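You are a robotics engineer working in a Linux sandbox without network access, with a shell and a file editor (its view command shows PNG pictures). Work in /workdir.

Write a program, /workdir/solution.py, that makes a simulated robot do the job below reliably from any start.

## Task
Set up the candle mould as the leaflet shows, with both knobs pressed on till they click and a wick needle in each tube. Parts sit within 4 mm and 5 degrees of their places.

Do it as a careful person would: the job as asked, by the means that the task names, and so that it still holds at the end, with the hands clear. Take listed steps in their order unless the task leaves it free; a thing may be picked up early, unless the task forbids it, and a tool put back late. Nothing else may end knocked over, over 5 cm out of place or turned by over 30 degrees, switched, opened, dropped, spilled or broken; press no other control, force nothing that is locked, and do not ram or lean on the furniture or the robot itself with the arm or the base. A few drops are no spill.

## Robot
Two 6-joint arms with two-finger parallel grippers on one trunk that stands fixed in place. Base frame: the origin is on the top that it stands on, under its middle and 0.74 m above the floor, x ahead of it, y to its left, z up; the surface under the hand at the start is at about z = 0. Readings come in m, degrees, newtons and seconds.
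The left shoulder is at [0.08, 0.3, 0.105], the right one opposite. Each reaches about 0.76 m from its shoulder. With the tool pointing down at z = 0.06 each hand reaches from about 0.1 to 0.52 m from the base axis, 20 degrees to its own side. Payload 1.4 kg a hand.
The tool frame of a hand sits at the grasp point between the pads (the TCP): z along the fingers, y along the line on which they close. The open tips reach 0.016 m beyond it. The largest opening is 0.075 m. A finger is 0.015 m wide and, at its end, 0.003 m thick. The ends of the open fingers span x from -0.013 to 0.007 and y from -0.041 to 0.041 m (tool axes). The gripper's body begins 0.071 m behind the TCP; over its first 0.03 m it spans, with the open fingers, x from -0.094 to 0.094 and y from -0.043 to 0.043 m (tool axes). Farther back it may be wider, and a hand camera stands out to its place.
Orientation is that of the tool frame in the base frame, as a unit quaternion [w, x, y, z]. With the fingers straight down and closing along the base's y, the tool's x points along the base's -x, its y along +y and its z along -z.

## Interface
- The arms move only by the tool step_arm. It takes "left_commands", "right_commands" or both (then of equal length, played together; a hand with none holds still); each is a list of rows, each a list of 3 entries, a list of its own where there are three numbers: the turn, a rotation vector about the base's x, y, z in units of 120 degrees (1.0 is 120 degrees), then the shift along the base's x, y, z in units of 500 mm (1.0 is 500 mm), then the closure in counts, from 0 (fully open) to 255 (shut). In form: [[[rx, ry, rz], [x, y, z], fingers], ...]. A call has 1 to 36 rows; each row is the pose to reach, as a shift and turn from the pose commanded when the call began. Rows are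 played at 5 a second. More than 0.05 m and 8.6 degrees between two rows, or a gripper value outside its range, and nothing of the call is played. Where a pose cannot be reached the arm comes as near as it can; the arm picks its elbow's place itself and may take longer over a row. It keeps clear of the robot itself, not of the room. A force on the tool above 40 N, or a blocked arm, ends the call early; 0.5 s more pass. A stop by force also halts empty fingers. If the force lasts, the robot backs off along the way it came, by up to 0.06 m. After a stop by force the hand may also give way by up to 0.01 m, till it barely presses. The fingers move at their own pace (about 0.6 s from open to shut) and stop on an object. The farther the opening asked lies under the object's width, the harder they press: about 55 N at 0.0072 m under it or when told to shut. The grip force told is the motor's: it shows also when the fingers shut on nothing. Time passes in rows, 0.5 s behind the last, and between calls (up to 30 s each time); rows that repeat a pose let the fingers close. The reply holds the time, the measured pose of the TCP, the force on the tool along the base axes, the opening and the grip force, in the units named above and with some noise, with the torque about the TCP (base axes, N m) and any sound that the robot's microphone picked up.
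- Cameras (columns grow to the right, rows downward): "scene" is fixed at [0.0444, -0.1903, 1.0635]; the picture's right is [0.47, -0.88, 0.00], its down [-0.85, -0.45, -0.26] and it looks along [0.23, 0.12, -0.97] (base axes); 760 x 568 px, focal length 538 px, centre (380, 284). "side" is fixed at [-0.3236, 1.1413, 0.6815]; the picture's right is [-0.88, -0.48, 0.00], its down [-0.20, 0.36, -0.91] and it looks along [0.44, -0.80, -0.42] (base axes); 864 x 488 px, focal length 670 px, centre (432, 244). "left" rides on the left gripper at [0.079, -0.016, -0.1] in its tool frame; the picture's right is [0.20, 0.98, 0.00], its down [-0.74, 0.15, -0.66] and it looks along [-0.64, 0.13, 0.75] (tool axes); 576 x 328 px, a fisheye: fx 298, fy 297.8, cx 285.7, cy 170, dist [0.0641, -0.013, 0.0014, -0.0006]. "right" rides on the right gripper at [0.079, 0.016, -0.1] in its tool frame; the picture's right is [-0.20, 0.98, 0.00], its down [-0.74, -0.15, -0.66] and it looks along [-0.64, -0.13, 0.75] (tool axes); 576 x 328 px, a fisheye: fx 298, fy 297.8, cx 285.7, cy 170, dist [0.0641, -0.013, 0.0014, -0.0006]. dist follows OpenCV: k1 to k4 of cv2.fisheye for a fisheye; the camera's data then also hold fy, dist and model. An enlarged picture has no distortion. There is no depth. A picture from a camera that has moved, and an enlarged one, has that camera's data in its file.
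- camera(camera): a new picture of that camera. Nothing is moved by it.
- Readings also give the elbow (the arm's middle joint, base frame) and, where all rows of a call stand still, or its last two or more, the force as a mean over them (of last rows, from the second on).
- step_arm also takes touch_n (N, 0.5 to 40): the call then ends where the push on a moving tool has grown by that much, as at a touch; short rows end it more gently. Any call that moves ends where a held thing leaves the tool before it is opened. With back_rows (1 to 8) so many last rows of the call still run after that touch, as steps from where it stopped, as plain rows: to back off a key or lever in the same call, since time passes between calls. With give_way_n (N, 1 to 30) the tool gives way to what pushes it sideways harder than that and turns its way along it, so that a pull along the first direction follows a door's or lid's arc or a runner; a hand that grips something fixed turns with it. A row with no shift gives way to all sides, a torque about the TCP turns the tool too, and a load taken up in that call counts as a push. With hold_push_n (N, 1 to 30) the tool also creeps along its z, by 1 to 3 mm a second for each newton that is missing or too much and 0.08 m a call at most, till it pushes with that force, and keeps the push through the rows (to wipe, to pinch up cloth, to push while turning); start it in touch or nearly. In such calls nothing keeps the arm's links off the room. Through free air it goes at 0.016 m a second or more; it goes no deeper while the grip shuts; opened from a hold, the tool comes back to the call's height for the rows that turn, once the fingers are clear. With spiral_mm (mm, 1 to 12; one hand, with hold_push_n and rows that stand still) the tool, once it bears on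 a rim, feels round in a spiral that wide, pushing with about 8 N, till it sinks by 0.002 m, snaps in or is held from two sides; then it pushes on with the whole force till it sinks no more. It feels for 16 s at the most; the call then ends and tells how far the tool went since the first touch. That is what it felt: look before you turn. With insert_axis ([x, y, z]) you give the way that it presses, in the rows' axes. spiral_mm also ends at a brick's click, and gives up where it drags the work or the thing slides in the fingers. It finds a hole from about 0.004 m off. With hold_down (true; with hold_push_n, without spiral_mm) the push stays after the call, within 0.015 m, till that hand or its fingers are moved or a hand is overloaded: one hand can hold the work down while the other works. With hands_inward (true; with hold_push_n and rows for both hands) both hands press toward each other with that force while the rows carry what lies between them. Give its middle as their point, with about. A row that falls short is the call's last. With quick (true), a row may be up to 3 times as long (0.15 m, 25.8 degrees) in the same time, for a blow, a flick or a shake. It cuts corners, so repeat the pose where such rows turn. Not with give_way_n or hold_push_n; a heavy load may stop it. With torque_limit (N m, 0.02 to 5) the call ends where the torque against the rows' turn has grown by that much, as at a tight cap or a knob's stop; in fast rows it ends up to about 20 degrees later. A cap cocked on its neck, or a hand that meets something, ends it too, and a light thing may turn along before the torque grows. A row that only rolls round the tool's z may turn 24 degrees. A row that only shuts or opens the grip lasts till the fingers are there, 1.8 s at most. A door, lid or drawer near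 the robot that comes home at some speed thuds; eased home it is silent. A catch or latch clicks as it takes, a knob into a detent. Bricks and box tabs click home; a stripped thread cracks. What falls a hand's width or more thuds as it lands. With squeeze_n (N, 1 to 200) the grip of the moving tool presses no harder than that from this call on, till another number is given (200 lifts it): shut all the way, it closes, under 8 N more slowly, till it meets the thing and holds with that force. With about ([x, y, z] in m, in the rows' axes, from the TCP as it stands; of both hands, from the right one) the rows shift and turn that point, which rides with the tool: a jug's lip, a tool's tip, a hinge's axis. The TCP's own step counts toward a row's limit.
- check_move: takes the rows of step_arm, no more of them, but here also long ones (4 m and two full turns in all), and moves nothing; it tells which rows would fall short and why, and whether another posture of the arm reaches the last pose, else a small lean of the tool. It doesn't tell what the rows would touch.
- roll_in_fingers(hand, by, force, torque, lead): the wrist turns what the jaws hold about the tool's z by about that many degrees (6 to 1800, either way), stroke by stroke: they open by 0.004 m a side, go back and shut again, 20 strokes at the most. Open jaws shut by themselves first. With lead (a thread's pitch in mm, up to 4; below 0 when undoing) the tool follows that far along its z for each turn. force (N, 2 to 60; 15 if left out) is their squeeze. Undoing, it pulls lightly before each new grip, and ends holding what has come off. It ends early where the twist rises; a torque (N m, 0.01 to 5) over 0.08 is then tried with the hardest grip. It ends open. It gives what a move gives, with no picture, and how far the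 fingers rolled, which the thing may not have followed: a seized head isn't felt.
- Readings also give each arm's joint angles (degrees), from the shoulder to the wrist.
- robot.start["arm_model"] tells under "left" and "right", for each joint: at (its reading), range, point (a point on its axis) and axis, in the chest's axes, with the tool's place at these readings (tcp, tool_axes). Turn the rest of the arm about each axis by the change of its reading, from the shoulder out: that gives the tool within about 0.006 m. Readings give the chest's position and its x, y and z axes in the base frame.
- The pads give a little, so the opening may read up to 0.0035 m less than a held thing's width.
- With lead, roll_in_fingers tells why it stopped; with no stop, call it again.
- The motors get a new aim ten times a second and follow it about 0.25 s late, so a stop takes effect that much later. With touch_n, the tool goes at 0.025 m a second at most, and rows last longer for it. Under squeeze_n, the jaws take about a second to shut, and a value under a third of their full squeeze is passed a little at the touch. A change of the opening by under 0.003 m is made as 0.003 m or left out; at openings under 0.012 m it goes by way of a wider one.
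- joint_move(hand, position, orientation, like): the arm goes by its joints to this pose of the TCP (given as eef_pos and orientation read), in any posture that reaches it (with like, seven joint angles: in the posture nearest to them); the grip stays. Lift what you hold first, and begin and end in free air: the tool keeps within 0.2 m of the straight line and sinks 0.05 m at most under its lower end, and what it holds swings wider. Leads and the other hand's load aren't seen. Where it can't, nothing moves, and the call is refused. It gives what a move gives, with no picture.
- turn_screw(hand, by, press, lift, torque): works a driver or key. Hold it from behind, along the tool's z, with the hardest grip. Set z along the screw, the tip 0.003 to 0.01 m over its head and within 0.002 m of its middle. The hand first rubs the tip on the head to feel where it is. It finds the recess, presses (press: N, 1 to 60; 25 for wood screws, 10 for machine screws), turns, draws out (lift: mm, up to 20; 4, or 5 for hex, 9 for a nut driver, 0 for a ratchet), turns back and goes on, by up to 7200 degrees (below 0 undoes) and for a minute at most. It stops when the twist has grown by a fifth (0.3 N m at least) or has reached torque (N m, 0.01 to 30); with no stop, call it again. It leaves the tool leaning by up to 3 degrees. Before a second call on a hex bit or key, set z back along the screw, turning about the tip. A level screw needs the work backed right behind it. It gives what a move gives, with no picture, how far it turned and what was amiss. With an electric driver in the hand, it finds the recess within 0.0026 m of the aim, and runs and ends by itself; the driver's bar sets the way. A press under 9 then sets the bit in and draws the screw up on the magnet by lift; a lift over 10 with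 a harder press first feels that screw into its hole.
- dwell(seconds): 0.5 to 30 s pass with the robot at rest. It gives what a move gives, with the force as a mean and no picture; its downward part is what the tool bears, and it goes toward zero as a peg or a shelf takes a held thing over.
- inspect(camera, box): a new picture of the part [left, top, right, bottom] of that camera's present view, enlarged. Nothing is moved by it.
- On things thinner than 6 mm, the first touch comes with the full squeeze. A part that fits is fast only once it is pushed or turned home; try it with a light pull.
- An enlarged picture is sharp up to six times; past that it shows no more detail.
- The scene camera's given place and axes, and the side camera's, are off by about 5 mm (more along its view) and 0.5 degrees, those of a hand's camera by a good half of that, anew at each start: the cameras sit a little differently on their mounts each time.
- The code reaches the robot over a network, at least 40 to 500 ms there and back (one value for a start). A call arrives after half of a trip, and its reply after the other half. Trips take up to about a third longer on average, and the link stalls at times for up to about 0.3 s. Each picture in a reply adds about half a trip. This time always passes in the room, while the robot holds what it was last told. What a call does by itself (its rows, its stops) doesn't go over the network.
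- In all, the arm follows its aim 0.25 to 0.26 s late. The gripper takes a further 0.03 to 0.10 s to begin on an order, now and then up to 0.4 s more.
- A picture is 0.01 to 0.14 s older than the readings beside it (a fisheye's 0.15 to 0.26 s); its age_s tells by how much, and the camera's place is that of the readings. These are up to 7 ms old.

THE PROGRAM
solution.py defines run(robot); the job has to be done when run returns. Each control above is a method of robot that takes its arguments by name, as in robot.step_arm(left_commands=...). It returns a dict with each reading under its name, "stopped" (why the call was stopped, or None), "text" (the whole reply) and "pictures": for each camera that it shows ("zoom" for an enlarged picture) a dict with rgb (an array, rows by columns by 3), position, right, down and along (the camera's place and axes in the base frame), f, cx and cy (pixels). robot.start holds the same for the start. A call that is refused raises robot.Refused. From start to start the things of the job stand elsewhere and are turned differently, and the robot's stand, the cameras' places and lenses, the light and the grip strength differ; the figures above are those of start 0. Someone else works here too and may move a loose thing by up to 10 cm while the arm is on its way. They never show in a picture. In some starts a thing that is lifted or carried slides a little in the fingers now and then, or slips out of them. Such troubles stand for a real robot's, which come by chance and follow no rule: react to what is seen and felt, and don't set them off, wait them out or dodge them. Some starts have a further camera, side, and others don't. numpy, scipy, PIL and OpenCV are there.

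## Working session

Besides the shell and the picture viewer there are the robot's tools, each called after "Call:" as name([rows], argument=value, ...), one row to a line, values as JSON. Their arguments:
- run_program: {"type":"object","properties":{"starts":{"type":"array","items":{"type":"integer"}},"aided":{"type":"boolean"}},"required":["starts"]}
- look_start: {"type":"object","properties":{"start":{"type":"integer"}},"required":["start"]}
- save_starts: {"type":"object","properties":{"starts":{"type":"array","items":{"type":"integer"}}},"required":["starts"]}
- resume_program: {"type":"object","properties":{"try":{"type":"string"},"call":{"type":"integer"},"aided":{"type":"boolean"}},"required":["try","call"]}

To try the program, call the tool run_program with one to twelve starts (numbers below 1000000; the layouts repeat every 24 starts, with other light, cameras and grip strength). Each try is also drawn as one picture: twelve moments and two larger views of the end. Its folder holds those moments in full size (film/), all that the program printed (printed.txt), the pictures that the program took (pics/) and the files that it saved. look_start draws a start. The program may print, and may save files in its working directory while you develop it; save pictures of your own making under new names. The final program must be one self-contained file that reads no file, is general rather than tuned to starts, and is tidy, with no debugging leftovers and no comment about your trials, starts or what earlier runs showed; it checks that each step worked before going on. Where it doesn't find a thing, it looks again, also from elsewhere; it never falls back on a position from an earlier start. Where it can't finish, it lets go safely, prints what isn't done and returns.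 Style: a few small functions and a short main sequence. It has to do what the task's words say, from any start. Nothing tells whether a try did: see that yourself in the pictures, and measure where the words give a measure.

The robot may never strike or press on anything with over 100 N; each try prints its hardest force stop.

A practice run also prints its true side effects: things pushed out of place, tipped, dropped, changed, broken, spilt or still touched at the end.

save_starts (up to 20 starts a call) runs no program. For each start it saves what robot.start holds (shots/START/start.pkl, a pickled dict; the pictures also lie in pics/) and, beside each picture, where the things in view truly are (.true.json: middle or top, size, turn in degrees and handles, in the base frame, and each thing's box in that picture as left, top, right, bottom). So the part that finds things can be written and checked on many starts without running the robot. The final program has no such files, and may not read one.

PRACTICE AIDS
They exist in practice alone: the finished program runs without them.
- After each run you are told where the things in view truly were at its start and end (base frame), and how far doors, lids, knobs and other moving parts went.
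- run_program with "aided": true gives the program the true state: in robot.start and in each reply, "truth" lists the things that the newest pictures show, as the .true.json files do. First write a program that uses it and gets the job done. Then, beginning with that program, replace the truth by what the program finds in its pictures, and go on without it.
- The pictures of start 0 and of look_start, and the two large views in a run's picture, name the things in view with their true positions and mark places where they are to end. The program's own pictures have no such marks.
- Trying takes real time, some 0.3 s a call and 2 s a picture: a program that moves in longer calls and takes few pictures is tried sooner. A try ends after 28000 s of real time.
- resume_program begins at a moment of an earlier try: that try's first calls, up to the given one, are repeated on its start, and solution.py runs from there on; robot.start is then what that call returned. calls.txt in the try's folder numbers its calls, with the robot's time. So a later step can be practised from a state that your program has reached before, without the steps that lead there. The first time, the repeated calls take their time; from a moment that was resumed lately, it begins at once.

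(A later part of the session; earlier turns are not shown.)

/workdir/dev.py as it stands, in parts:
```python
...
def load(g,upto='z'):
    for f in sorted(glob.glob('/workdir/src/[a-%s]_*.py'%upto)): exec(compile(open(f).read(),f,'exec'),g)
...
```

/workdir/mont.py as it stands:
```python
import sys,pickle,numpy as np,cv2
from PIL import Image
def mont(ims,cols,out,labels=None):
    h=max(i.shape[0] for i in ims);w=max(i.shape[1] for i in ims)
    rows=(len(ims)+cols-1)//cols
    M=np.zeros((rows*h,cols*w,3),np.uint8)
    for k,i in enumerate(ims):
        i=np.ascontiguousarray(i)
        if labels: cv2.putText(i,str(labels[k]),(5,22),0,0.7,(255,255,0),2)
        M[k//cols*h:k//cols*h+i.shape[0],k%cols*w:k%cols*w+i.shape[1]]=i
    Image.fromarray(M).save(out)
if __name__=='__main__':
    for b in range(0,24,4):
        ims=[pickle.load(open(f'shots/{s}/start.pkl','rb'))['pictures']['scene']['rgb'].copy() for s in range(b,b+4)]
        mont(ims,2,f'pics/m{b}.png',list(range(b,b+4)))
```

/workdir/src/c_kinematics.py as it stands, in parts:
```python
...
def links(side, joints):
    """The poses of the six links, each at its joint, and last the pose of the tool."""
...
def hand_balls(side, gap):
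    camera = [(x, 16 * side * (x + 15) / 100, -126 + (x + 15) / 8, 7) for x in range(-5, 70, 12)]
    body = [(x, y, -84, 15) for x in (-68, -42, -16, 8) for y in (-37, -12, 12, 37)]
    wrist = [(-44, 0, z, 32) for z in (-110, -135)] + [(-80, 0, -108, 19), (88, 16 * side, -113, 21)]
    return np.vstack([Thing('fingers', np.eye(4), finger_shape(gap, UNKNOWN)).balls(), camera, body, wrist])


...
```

```bash
cd /workdir && cat km3.py; cat exp5.py | head -70; cat runs/010*/calls.txt | head -5; cat start0/pics/000_left.json
```

```text
from km import *
from scipy.optimize import minimize
BASE={f.split('/')[1][4:]:true_fix(globals(),pickle.load(open(f,'rb'))[0])[0].middle for f in glob.glob('runs/007*/exp3.pkl')}
def feats(o):
    side=o['side'];q=o['q'];F=links(side,q);tool=F[6];p=tool[:3,3];T=o['T'];tau=0.7*T[0]+1.0*T[1]+0.7*T[2]+0.9*T[3]
    ax=np.array([F[k][:3,JOINT_AXES[k]]*joint_signs(side)[k] for k in range(6)]);pt=np.array([F[k][:3,3] for k in range(6)])
    J=np.c_[np.cross(ax,p-pt),ax].T*np.radians(1)
    rot=lambda A,c:np.c_[np.cross(A.T,p-c),A.T].T*np.radians(1);tr=lambda A:np.r_[A,0*A]
    r=np.radians(q);f={}
    for k in range(6):
        f['off%d'%k]=J[:,k:k+1]
    f['g123']=(J*tau)[:,1:3];f['g456']=(J*tau)[:,3:];f['b']=J*np.tanh(tau/0.05);f['e']=J*np.clip(o['qc']-q,-1,1);f['s']=J*np.radians(q-CARRY)
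    for n in(1,2,3): f['h%d'%n]=np.c_[J*np.sin(n*r),J*np.cos(n*r)]
    cam=o['cam_read'];f['mt']=tr(cam[:3,:3]);f['mr']=rot(cam[:3,:3],cam[:3,3]);f['wt']=tr(np.eye(3));f['wr']=rot(np.eye(3),shoulder(side))
    f['lt']=np.hstack([tr(F[k][:3,:3]) for k in range(5)]);f['lr']=np.hstack([rot(F[k][:3,:3],pt[k]) for k in range(5)])
    Rk={'start3':0}
    d=BASE[o['start']]-cam[:3,3];f['fs']=np.r_[cam[:3,2]*(d@cam[:3,2])/100,0,0,0][:,None]
    f['aff']=np.hstack([tr(np.eye(3))*v/100 for v in p-shoulder(side)])
    f['tt']=np.hstack([tr(tool[:3,:3]*0+np.eye(3))*v for v in tool[:3,:3].ravel()])
    for k in range(6): f['pj%d'%k]=np.r_[J[:3,k],0,0,0][:,None]
    for k in range(3): f['wt%d'%k]=tr(np.eye(3))[:,k:k+1];f['wr%d'%k]=rot(np.eye(3),shoulder(side))[:,k:k+1];f['tr%d'%k]=rot(np.eye(3),p)[:,k:k+1]
    del f['wt'],f['wr']
    for k in range(6): f['e%d'%k]=f['e'][:,k:k+1]
    del f['e']
    m=inverse(cam)@o['tool'];y=twist_between(tool,o['cam']@m)
    # measurement covariance about the tool
    A=np.eye(6);d=p-cam[:3,3];A[:3,3:]=-np.cross(d,np.eye(3)).T
    return f,y,A@np.linalg.inv(o['info']+1e-6*np.eye(6))@A.T,J
for o in O: o['f'],o['y'],o['C'],o['J']=feats(o)
names=list(O[0]['f'])
GG=[[o for o in O if o['start']==st and o['side']==side] for st in sorted({o['start'] for o in O}) for side in(-1,1)]
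from scipy.linalg import block_diag,cho_factor,cho_solve
D=[]
for G in GG:
    K=[(lambda A:A@A.T)(np.vstack([o['f'][n] for o in G])) for n in names]
    K+=[block_diag(*[o['C'] for o in G])]+[block_diag(*[np.outer(o['J'][:,k],o['J'][:,k]) for o in G]) for k in range(6)]
    D.append((np.array(K),np.concatenate([o['y'] for o in G])))
names+=['meas']+['n%d'%k for k in range(6)]
def nll(l):
    s=np.exp(2*l);t=0;g=0
    for K,y in D:
        C=np.tensordot(s,K,1);Ci=np.linalg.inv(C);a=Ci@y;t+=0.5*y@a+0.5*np.linalg.slogdet(C)[1];g=g+np.tensordot(K,Ci-np.outer(a,a),2)*s
    return t,g
if __name__=='__main__':
    r=minimize(nll,np.zeros(len(names))-0.5,jac=True,method='L-BFGS-B',bounds=[(-6,3)]*len(names));print(r.fun,{n:round(float(np.exp(l)),2) for n,l in zip(names,r.x)})
    s=np.exp(2*r.x)
    for (K,y),G in zip(D,GG):
        Ci=np.linalg.inv(np.tensordot(s,K,1));a=Ci@y
        e=np.array([np.linalg.solve(Ci[i:i+6,i:i+6],a[i:i+6]) for i in range(0,len(y),6)]);e[:,3:]*=57.3
        print('loo',np.sqrt((e**2).mean(0)))
        for n in names[:-7]:
            if s[names.index(n)]>0.01 and n not in('lt','lr','aff','tt'): print('   ',n,s[names.index(n)]*np.vstack([o['f'][n] for o in G]).T@a,end='')
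        print()

import pickle
KIND={'rack plate':'plate','black knob':'knob','thick mould tube':'thick tube','slim mould tube':'slim tube','red wick needle':'red needle','blue wick needle':'blue needle'}
def world_of(T):
    sl=np.mean([t['centre'] for t in T if t['name'].startswith('slim')],0)*1000;R=shift(sl[0]+21,sl[1]-260,0)
    out=[Thing('base',R),Thing('tube holder',R@shift(11,260)),Thing('needle holder',R@shift(50,-260)),Thing('plate rest',R@shift(-102))]
    for t in T:
        c=np.array(t['centre'])*1000
        if t['name'] not in KIND: out.append(Thing('leaflet',shift(c[0],c[1])@turn(2,t['yaw']+90)));continue
        n=KIND[t['name']]
        F=turn(2,t['yaw']+90) if n=='plate' else turn(2,t['yaw'])@turn(0,t['tilt'])
        out.append(Thing(n,shift(*c)@F@shift(0,0,-t['size'][2]*500)))
    return out
class A:
    def __init__(s,robot,h):
        s.r=robot;s.h=h;s.side=SIDES[h];s.read(robot.start);s.aim=links(s.side,s.q)[6];s.grip=0
    def read(s,r):
        s.q=np.delete(r[s.h+'_joint angles'],2).astype(float);o=r[s.h+'_orientation'];s.gap=r[s.h+'_finger_gap']*1000
        s.F=pose(np.array(r[s.h+'_eef_pos'])*1000,Rotation.from_quat(o[1:]+o[:1]).as_matrix())
    def play(s,P):
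        for k in range(0,len(P),36):
            ch=P[k:k+36];tw=[twist_between(s.aim,p) for p in ch]
            r=s.r.step_arm(**{s.h+'_commands':[[list(t[3:]/np.radians(120)),list(t[:3]/500),s.grip] for t in tw]});s.read(r);s.aim=ch[-1];LOG.append((s.side,joints_for(s.side,np.array(ch))[0],s.q,r[s.h+'_force'],r['time_s']))
            if r['stopped'] or 'reach' in r['text']: print('!!',r['stopped'],[l for l in r['text'].split('\n') if 'reach' in l])
    def go(s,q,W):
        path=route(s.side,joints_for(s.side,s.aim)[0],q,W,hand_balls(s.side,75),35)
        if path is None: return False
        s.play(list(links(s.side,np.vstack([path,q,q,q]))[6]));return True

LOG=[]
def run(robot):
    T=robot.start['truth'];W=world_of(T)+stand_things();P={}
    AA={h:A(robot,h) for h in SIDES}
    for a in AA.values(): a.play([shift(0,0,20)@a.aim]);a.go(PARK,W)
    rng=np.random.default_rng(int(T[0]['centre'][0]*1000))
    a=AA[['left','right'][rng.integers(2)]]
    Q=rng.uniform([-75,-35,35,-50,20,-112],[75,75,150,83,160,112],(20000,6));F=links(a.side,Q)[6]
    Q=Q[(F[:,2,3]>80)&(F[:,2,3]<240)&(F[:,2,2]<-0.3)&(joint_margin(Q)>8)&(F[:,0,3]<400)][:300];Q=Q[arm_clearance(a.side,Q,W,hand_balls(a.side,75),50)>45]
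    for q in Q[:10]:
        if not a.go(q,W): continue
        base=a.aim
        for k in range(12):
            if k%3==2: a.play([a.aim])
            else: a.play([twisted(base,rng.normal(size=6)*np.r_[1,1,1,.003,.003,.003]*[1,3,8,3][k//3],base[:3,3])])
    pickle.dump((T,robot.start['truth'],P,LOG),open('exp5.pkl','wb'))
1 0.9 s step_arm
2 6.5 s step_arm
3 7.6 s step_arm
4 13.2 s step_arm
5 18.4 s step_arm
{"position": [0.3177, 0.2805, 0.2194], "right": [-0.2014, 0.9795, 0.0026], "down": [0.7525, 0.153, 0.6406], "along": [0.6271, 0.1309, -0.7678], "f": 298.0, "cx": 285.7, "cy": 170.0, "fy": 297.8, "dist": [0.0641, -0.013, 0.0014, -0.0006], "model": "fisheye", "age_s": 0.227}
```

```bash
cd /workdir && cat km.py | head -60; export OMP_NUM_THREADS=2; timeout 500 python km3.py 2>&1 | cut -c1-900 | head -8; cat ba2.py | head -50
```

```text
from dev import *;load(globals())
from scipy.optimize import least_squares
O=pickle.load(open('calib2.pkl','rb'))
def torques(side,q):
    F=links(side,q);ax=np.array([F[k][:3,JOINT_AXES[k]]*joint_signs(side)[k] for k in range(6)]);pt=np.array([F[k][:3,3] for k in range(6)])
    def t(link,p):
        c=apply(F[link],p);r=np.einsum('ij,ij->i',np.cross(c-pt,-Z),ax);r[min(link,5)+1:]=0;return r/100
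    return t(1,[0,0,150.]),t(2,[130,0,55.]),t(3,[50,0,10.]),t(6,[-30,0,-105.])
def model(o,x,mode):
    side=o['side'];q=o['q'];T=o['T'];tau=0.7*T[0]+1.0*T[1]+0.7*T[2]+0.9*T[3]
    dq=x[:6].copy()
    if 'g' in mode: dq+=x[18:24]*tau
    if 'b' in mode: dq+=x[24:30]*np.tanh(tau/0.05)
    if 'e' in mode: dq+=x[30:36]*np.clip(o['qc']-q,-1,1)
    if 's' in mode: dq+=x[36:42]*np.radians(q-CARRY)
    if 'h' in mode: dq+=x[42:48]*np.sin(np.radians(q))+x[48:54]*np.cos(np.radians(q))
    if 'H' in mode: dq+=x[54:60]*np.sin(2*np.radians(q))+x[60:66]*np.cos(2*np.radians(q))
    F0=links(side,q)[6];F=links(side,q+dq)[6]
    mount=inverse(o['tool'])@o['cam_read']
    if 'w' in mode: F=twisted(F,np.r_[x[12:15],np.radians(x[15:18])],shoulder(side))
    return F@mount@twisted(np.eye(4),np.r_[x[6:9],np.radians(x[9:12])],np.zeros(3))
for o in O: o['T']=torques(o['side'],o['q'])
prior=np.r_[[3]*6,[3]*3,[.4]*3,[2]*3,[.3]*3,[1]*6,[1]*6,[1]*6,[1]*6,[1]*24]
def res(x,G,mode,raw=False):
    r=[]
    for o in G:
        C=model(o,x,mode);t=twist_between(o['cam'],C)
        if raw:
            m=inverse(o['cam_read'])@o['tool'];u=twist_between(o['cam']@m,C@m);r.append(np.r_[u[:3],np.degrees(u[3:])])
        else:
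            m=inverse(o['cam_read'])@o['tool'];u=twist_between(o['cam']@m,C@m);r.append(np.r_[u[:3]/0.7,np.degrees(u[3:])/0.25])
    return np.array(r) if raw else np.r_[np.concatenate(r),x/prior]
if __name__=='__main__':
  for mode in sys.argv[1:]:
    print('==',mode)
    for st in sorted({o['start'] for o in O}):
        for side in(-1,1):
            G=[o for o in O if o['start']==st and o['side']==side]
            x=least_squares(res,np.zeros(66),args=(G,mode),method='lm',max_nfev=400).x
            r=res(x,G,mode,True);print(st,side,'rms',np.sqrt((r**2).mean(0)),'off',x[:6].round(1),*[c+str(x[i:i+n].round(2)) for c,i,n in(('g',18,6),('b',24,6),('e',30,6),('s',36,6),('h',42,12),('w',12,6),('m',6,6)) if c in mode])
-2602.952507627046 {'off0': 0.22, 'off1': 0.39, 'off2': 0.37, 'off3': 1.95, 'off4': 0.86, 'off5': 2.78, 'g123': 0.05, 'g456': 0.27, 'b': 0.1, 's': 0.0, 'h1': 0.0, 'h2': 0.02, 'h3': 0.0, 'mt': 2.84, 'mr': 0.22, 'lt': 0.0, 'lr': 0.05, 'fs': 0.0, 'aff': 0.0, 'tt': 0.14, 'pj0': 0.0, 'pj1': 0.0, 'pj2': 0.0, 'pj3': 0.0, 'pj4': 0.18, 'pj5': 0.02, 'wt0': 9.63, 'wr0': 0.0, 'tr0': 0.0, 'wt1': 1.55, 'wr1': 1.18, 'tr1': 0.21, 'wt2': 2.0, 'wr2': 0.22, 'tr2': 0.0, 'e0': 0.45, 'e1': 0.01, 'e2': 0.01, 'e3': 0.04, 'e4': 0.0, 'e5': 0.03, 'meas': 2.27, 'n0': 0.08, 'n1': 0.02, 'n2': 0.03, 'n3': 0.04, 'n4': 0.05, 'n5': 0.05}
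loo [0.88 0.59 0.79 0.15 0.47 0.1 ]
    off0 [-0.02]    off1 [0.29]    off2 [0.25]    off3 [0.79]    off4 [-1.01]    off5 [-4.75]    g456 [0.27 0.24 0.  ]    b [0.   0.02 0.02 0.07 0.13 0.04]    mt [-1.74  1.93  0.89]    mr [0.07 0.15 0.2 ]    pj4 [-0.13]    wt0 [3.93]    wt1 [0.2]    wr1 [-1.27]    tr1 [0.14]    wt2 [-2.52]    wr2 [0.02]    e0 [-0.52]
loo [1.02 0.51 0.8  0.15 0.22 0.16]
    off0 [-0.23]    off1 [0.24]    off2 [0.]    off3 [-1.51]    off4 [-0.73]    off5 [-0.14]    g456 [0.09 0.01 0.06]    b [ 0.    0.02  0.   -0.05  0.11  0.09]    mt [-2.88  5.12  4.65]    mr [ 0.25 -0.14 -0.06]    pj4 [-0.08]    wt0 [-8.12]    wt1 [1.48]    wr1 [-1.15]    tr1 [0.27]    wt2 [-0.38]    wr2 [-0.23]    e0 [-0.54]
loo [0.95 1.02 0.78 0.31 0.39 0.14]
    off0 [-0.05]    off1 [-0.01]    off2 [0.56]    off3 [2.52]    off4 [-0.7]    off5 [1.94]    g456 [0.2  0.48 0.12]    b [ 0.   -0.    0.04  0.16  0.04  0.07]    mt [-0.6   1.22  1.18]    mr [-0.18  0.13  0.1 ]    pj4 [-0.05]    wt0 [11.41]    wt1 [2.02]    wr1 [-1.05]    tr1 [-0.12]    wt2 [-3.66]    wr2 [0.05]    e0 [-0.45]
loo [1.34 1.22 1.79 0.26 0.35 0.23]
from dev import *;load(globals())
from scipy.spatial import cKDTree
Vs=[];groups={}
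for k,o in enumerate(pickle.load(open('calib.pkl','rb'))):
    if k%6: continue
    v=View(o[7]);v.frame=inverse(o[3])@v.frame;Vs.append((groups.setdefault((o[0],o[1]),len(groups)),v,75,o[1]))
g3=[g for k,g in groups.items() if 'start3' in k[0] and k[1]==-1][0]
log=pickle.load(open('runs/006_start3/exp2.pkl','rb'))
for k in (12,13,14,15,16)*2:
    l=log[k];v=View(l[1]);v.frame=inverse(pose(l[2]*1000,l[3]))@v.frame;Vs.append((g3,v,l[5]*1000,-1))
ng=len(groups)
for k in (0,2,4,6,8,10):
    l=log[k];v=View(l[1]);v.frame=inverse(pose(l[2]*1000,l[3]))@v.frame;Vs.append((ng,v,l[5]*1000,-1));ng+=1
UP=shift(0,0,3000)
for _,v,_,_ in Vs: v.frame=UP@v.frame
S=np.array([(-36,-48,7,13),(-26,-39,7,10),(-16,-31,7,8),(-6,-24,7,6),(5,-15,7,4.5),(16,-6,6,3)],float);S0=S.copy()
th=lambda S,gap:Thing('f',UP,finger_shape(gap,STEEL,S))
for g,v,gap,side in Vs:
    if g>=len(groups): v.frame=inverse(Fit(v,[th(S,gap)],[],freedom(6,2),UP[:3,3],2,3000).motion)@v.frame
tot=np.zeros((ng,6))
for g in range(len(groups)):
    M=[]
    for gg,v,gap,side in Vs:
        if gg==g: f=Fit(v,[th(S,gap)],[Thing('h',UP,hand_shape(side)+finger_shape(gap,UNKNOWN,[(-72,-96,11,29),(-58,-92,11,29),(-36,-52,10,17)]))],freedom(3,0),v.eye,1.5,2000);M.append(f.motion[:3,3])
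    print(g,np.median(M,0),np.std(M,0));tot[g,:3]=-np.median(M,0)
    for gg,v,_,_ in Vs:
        if gg==g: v.frame=pose(tot[g,:3])@v.frame

for it,reach in enumerate((6,6,4,4,3,3,3,2,2,2)):
    N=18+6*ng;H=np.zeros((N,N));b=np.zeros(N);good=[]
    for g,v,gap,side in Vs:
        t=th(S,gap);E=Edges(v,[t],[Thing('h',UP,hand_shape(side)+finger_shape(gap,UNKNOWN,[(-72,-96,11,29),(-58,-92,11,29),(-36,-52,10,17)]))],2);px=v.project(E.points);off,h=nearest_edges(E,px,reach);w=h/(h+.15)/(1+(2.5*off/reach)**2)**2*(1 if g<len(groups) else 3)
        good.append(((abs(off)<1.3)&(h>.1)).mean());idx=cKDTree(t.outline(v.eye,2)[0]).query(E.points)[1];J=[];cols=[]
        for k in range(18):
            S1=S.copy();S1[k//3,1+k%3]+=1e-4;P1=th(S1,gap).outline(v.eye,2)[0]
            if len(P1)!=len(t.outline(v.eye,2)[0]): S1[k//3,1+k%3]-=2e-4;continue
            J.append(((v.project(P1[idx])-px)*E.normals).sum(1)/1e-4);cols.append(k)
        J+=list(-(E.motion(freedom(1,1),v.eye if g<len(groups) else UP[:3,3])*E.normals).sum(-1));cols+=list(18+6*g+np.arange(6));J=np.array(J);H[np.ix_(cols,cols)]+=J*w@J.T;b[cols]+=J*w@off
    pr=np.r_[np.full(18,2.),np.concatenate([[.5]*3+[100]*3 if g<len(groups) else [.5]*3+[3]*3 for g in range(ng)])]
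    x=np.linalg.solve(H+np.diag(pr),b-pr*np.r_[(S-S0)[:,1:].ravel(),tot.ravel()]);S[:,1:]+=x[:18].reshape(6,3);tot+=x[18:].reshape(-1,6)
    for g,v,_,_ in Vs: v.frame=twisted(v.frame,x[18+6*g:][:6]*np.r_[1,1,1,np.radians([1,1,1])],v.eye if g<len(groups) else UP[:3,3])
print(np.round(good,2));print(S)
for k,g in groups.items(): v=[v for gg,v,_,_ in Vs if gg==g][0];print(k,tot[g,:3]@v.frame[:3,:3],tot[g,3:]@v.frame[:3,:3])
ims=[]
for k in (0,8,31,33,41,43):
    g,v,gap,side=Vs[k];E=Edges(v,[th(S,gap)],[Thing('h',UP,hand_shape(side)+finger_shape(gap,UNKNOWN,[(-72,-96,11,29),(-58,-92,11,29),(-36,-52,10,17)]))],2);im=draw(v,E,img=np.clip(255*(v.rgb/255.)**0.55,0,255).astype(np.uint8));ims.append(im[:576,:576] if k<40 else im[:,90:666])
mont(ims,3,'pics/a.png')
```

```bash
cd /workdir && cat > t.py <<'E'
from dev import *;load(globals())
rows=[]
for f in glob.glob('runs/010*/exp5.pkl'):
    L=pickle.load(open(f,'rb'))[3]
    for a,b in zip(L,L[1:]):
        if a[0]==b[0] and len(b[1])==1: rows.append(np.r_[b[1][-1]-a[2],b[2]-a[2],a[1][-1]-a[2]])
R=np.array(rows);print(R.shape)
for k in range(6):
    x,y=R[:,k],R[:,6+k];o=''
    for lo,hi in((0,.1),(.1,.2),(.2,.3),(.3,.4),(.4,.5),(.5,.7),(.7,1),(1,1.5),(1.5,9)):
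        m=(abs(x)>=lo)&(abs(x)<hi)
        if m.sum()>2:o+=' [%.1f] %.2f/%.2f±%.2f'%(lo,(y*np.sign(x))[m].mean(),((x-y)*np.sign(x))[m].mean(),((x-y)*np.sign(x))[m].std())
    print(k,o)
for q in([0,0,85,55,90,0],[0,-15,65,70,90,0],[0,-20,65,75,90,0],[0,-25,60,70,90,0],[0,-10,70,80,90,0]):
    F=links(-1,np.array(q,float));print(q,F[6][:3,3].round(),F[6][:3,2],F[2][:3,3].round())
print(len(hand_balls(1,40)))
E
python t.py
```

```text
(325, 18)
0  [0.0] 0.01/0.04±0.09 [0.1] 0.02/0.12±0.08 [0.2] 0.05/0.20±0.10 [0.3] 0.14/0.21±0.13 [0.4] 0.19/0.25±0.13 [0.5] 0.43/0.21±0.17 [0.7] 0.62/0.23±0.16 [1.0] 1.03/0.19±0.14 [1.5] 2.48/0.24±0.18
1  [0.0] 0.02/0.03±0.09 [0.1] 0.02/0.14±0.09 [0.2] 0.04/0.21±0.10 [0.3] 0.06/0.28±0.11 [0.4] 0.15/0.30±0.17 [0.5] 0.23/0.36±0.22 [0.7] 0.52/0.31±0.25 [1.0] 0.89/0.33±0.22 [1.5] 2.73/0.33±0.22
2  [0.0] 0.03/0.02±0.16 [0.1] 0.05/0.11±0.08 [0.2] 0.05/0.20±0.09 [0.3] 0.10/0.25±0.20 [0.4] 0.09/0.36±0.16 [0.5] 0.17/0.42±0.19 [0.7] 0.47/0.34±0.30 [1.0] 0.81/0.43±0.30 [1.5] 2.74/0.43±0.28
3  [0.0] 0.00/0.04±0.08 [0.1] 0.04/0.11±0.13 [0.2] 0.08/0.17±0.16 [0.3] 0.14/0.20±0.20 [0.4] 0.14/0.30±0.19 [0.5] 0.21/0.39±0.24 [0.7] 0.50/0.33±0.42 [1.0] 0.74/0.39±0.37 [1.5] 3.02/0.36±0.32
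4  [0.0] 0.02/0.02±0.07 [0.1] 0.03/0.12±0.13 [0.2] 0.08/0.17±0.10 [0.3] 0.08/0.26±0.12 [0.4] 0.12/0.33±0.18 [0.5] 0.24/0.34±0.21 [0.7] 0.61/0.21±0.17 [1.0] 0.97/0.30±0.12 [1.5] 2.52/0.30±0.17
5  [0.0] 0.02/0.03±0.08 [0.1] 0.02/0.13±0.08 [0.2] 0.07/0.18±0.14 [0.3] 0.12/0.24±0.17 [0.4] 0.22/0.22±0.18 [0.5] 0.28/0.32±0.23 [0.7] 0.60/0.25±0.33 [1.0] 0.89/0.32±0.28 [1.5] 3.25/0.30±0.26
[0, 0, 85, 55, 90, 0] [440. 300. 238.] [ 0.64  0.   -0.77] [ 80. 300. 369.]
[0, -15, 65, 70, 90, 0] [347. 300. 405.] [ 0.87  0.   -0.5 ] [ 12. 300. 360.]
[0, -20, 65, 75, 90, 0] [307. 300. 410.] [ 0.87  0.   -0.5 ] [-10. 300. 353.]
[0, -25, 60, 70, 90, 0] [281. 300. 475.] [ 0.97  0.   -0.26] [-32. 300. 344.]
[0, -10, 70, 80, 90, 0] [337. 300. 327.] [ 0.64  0.   -0.77] [ 34. 300. 365.]
197
```

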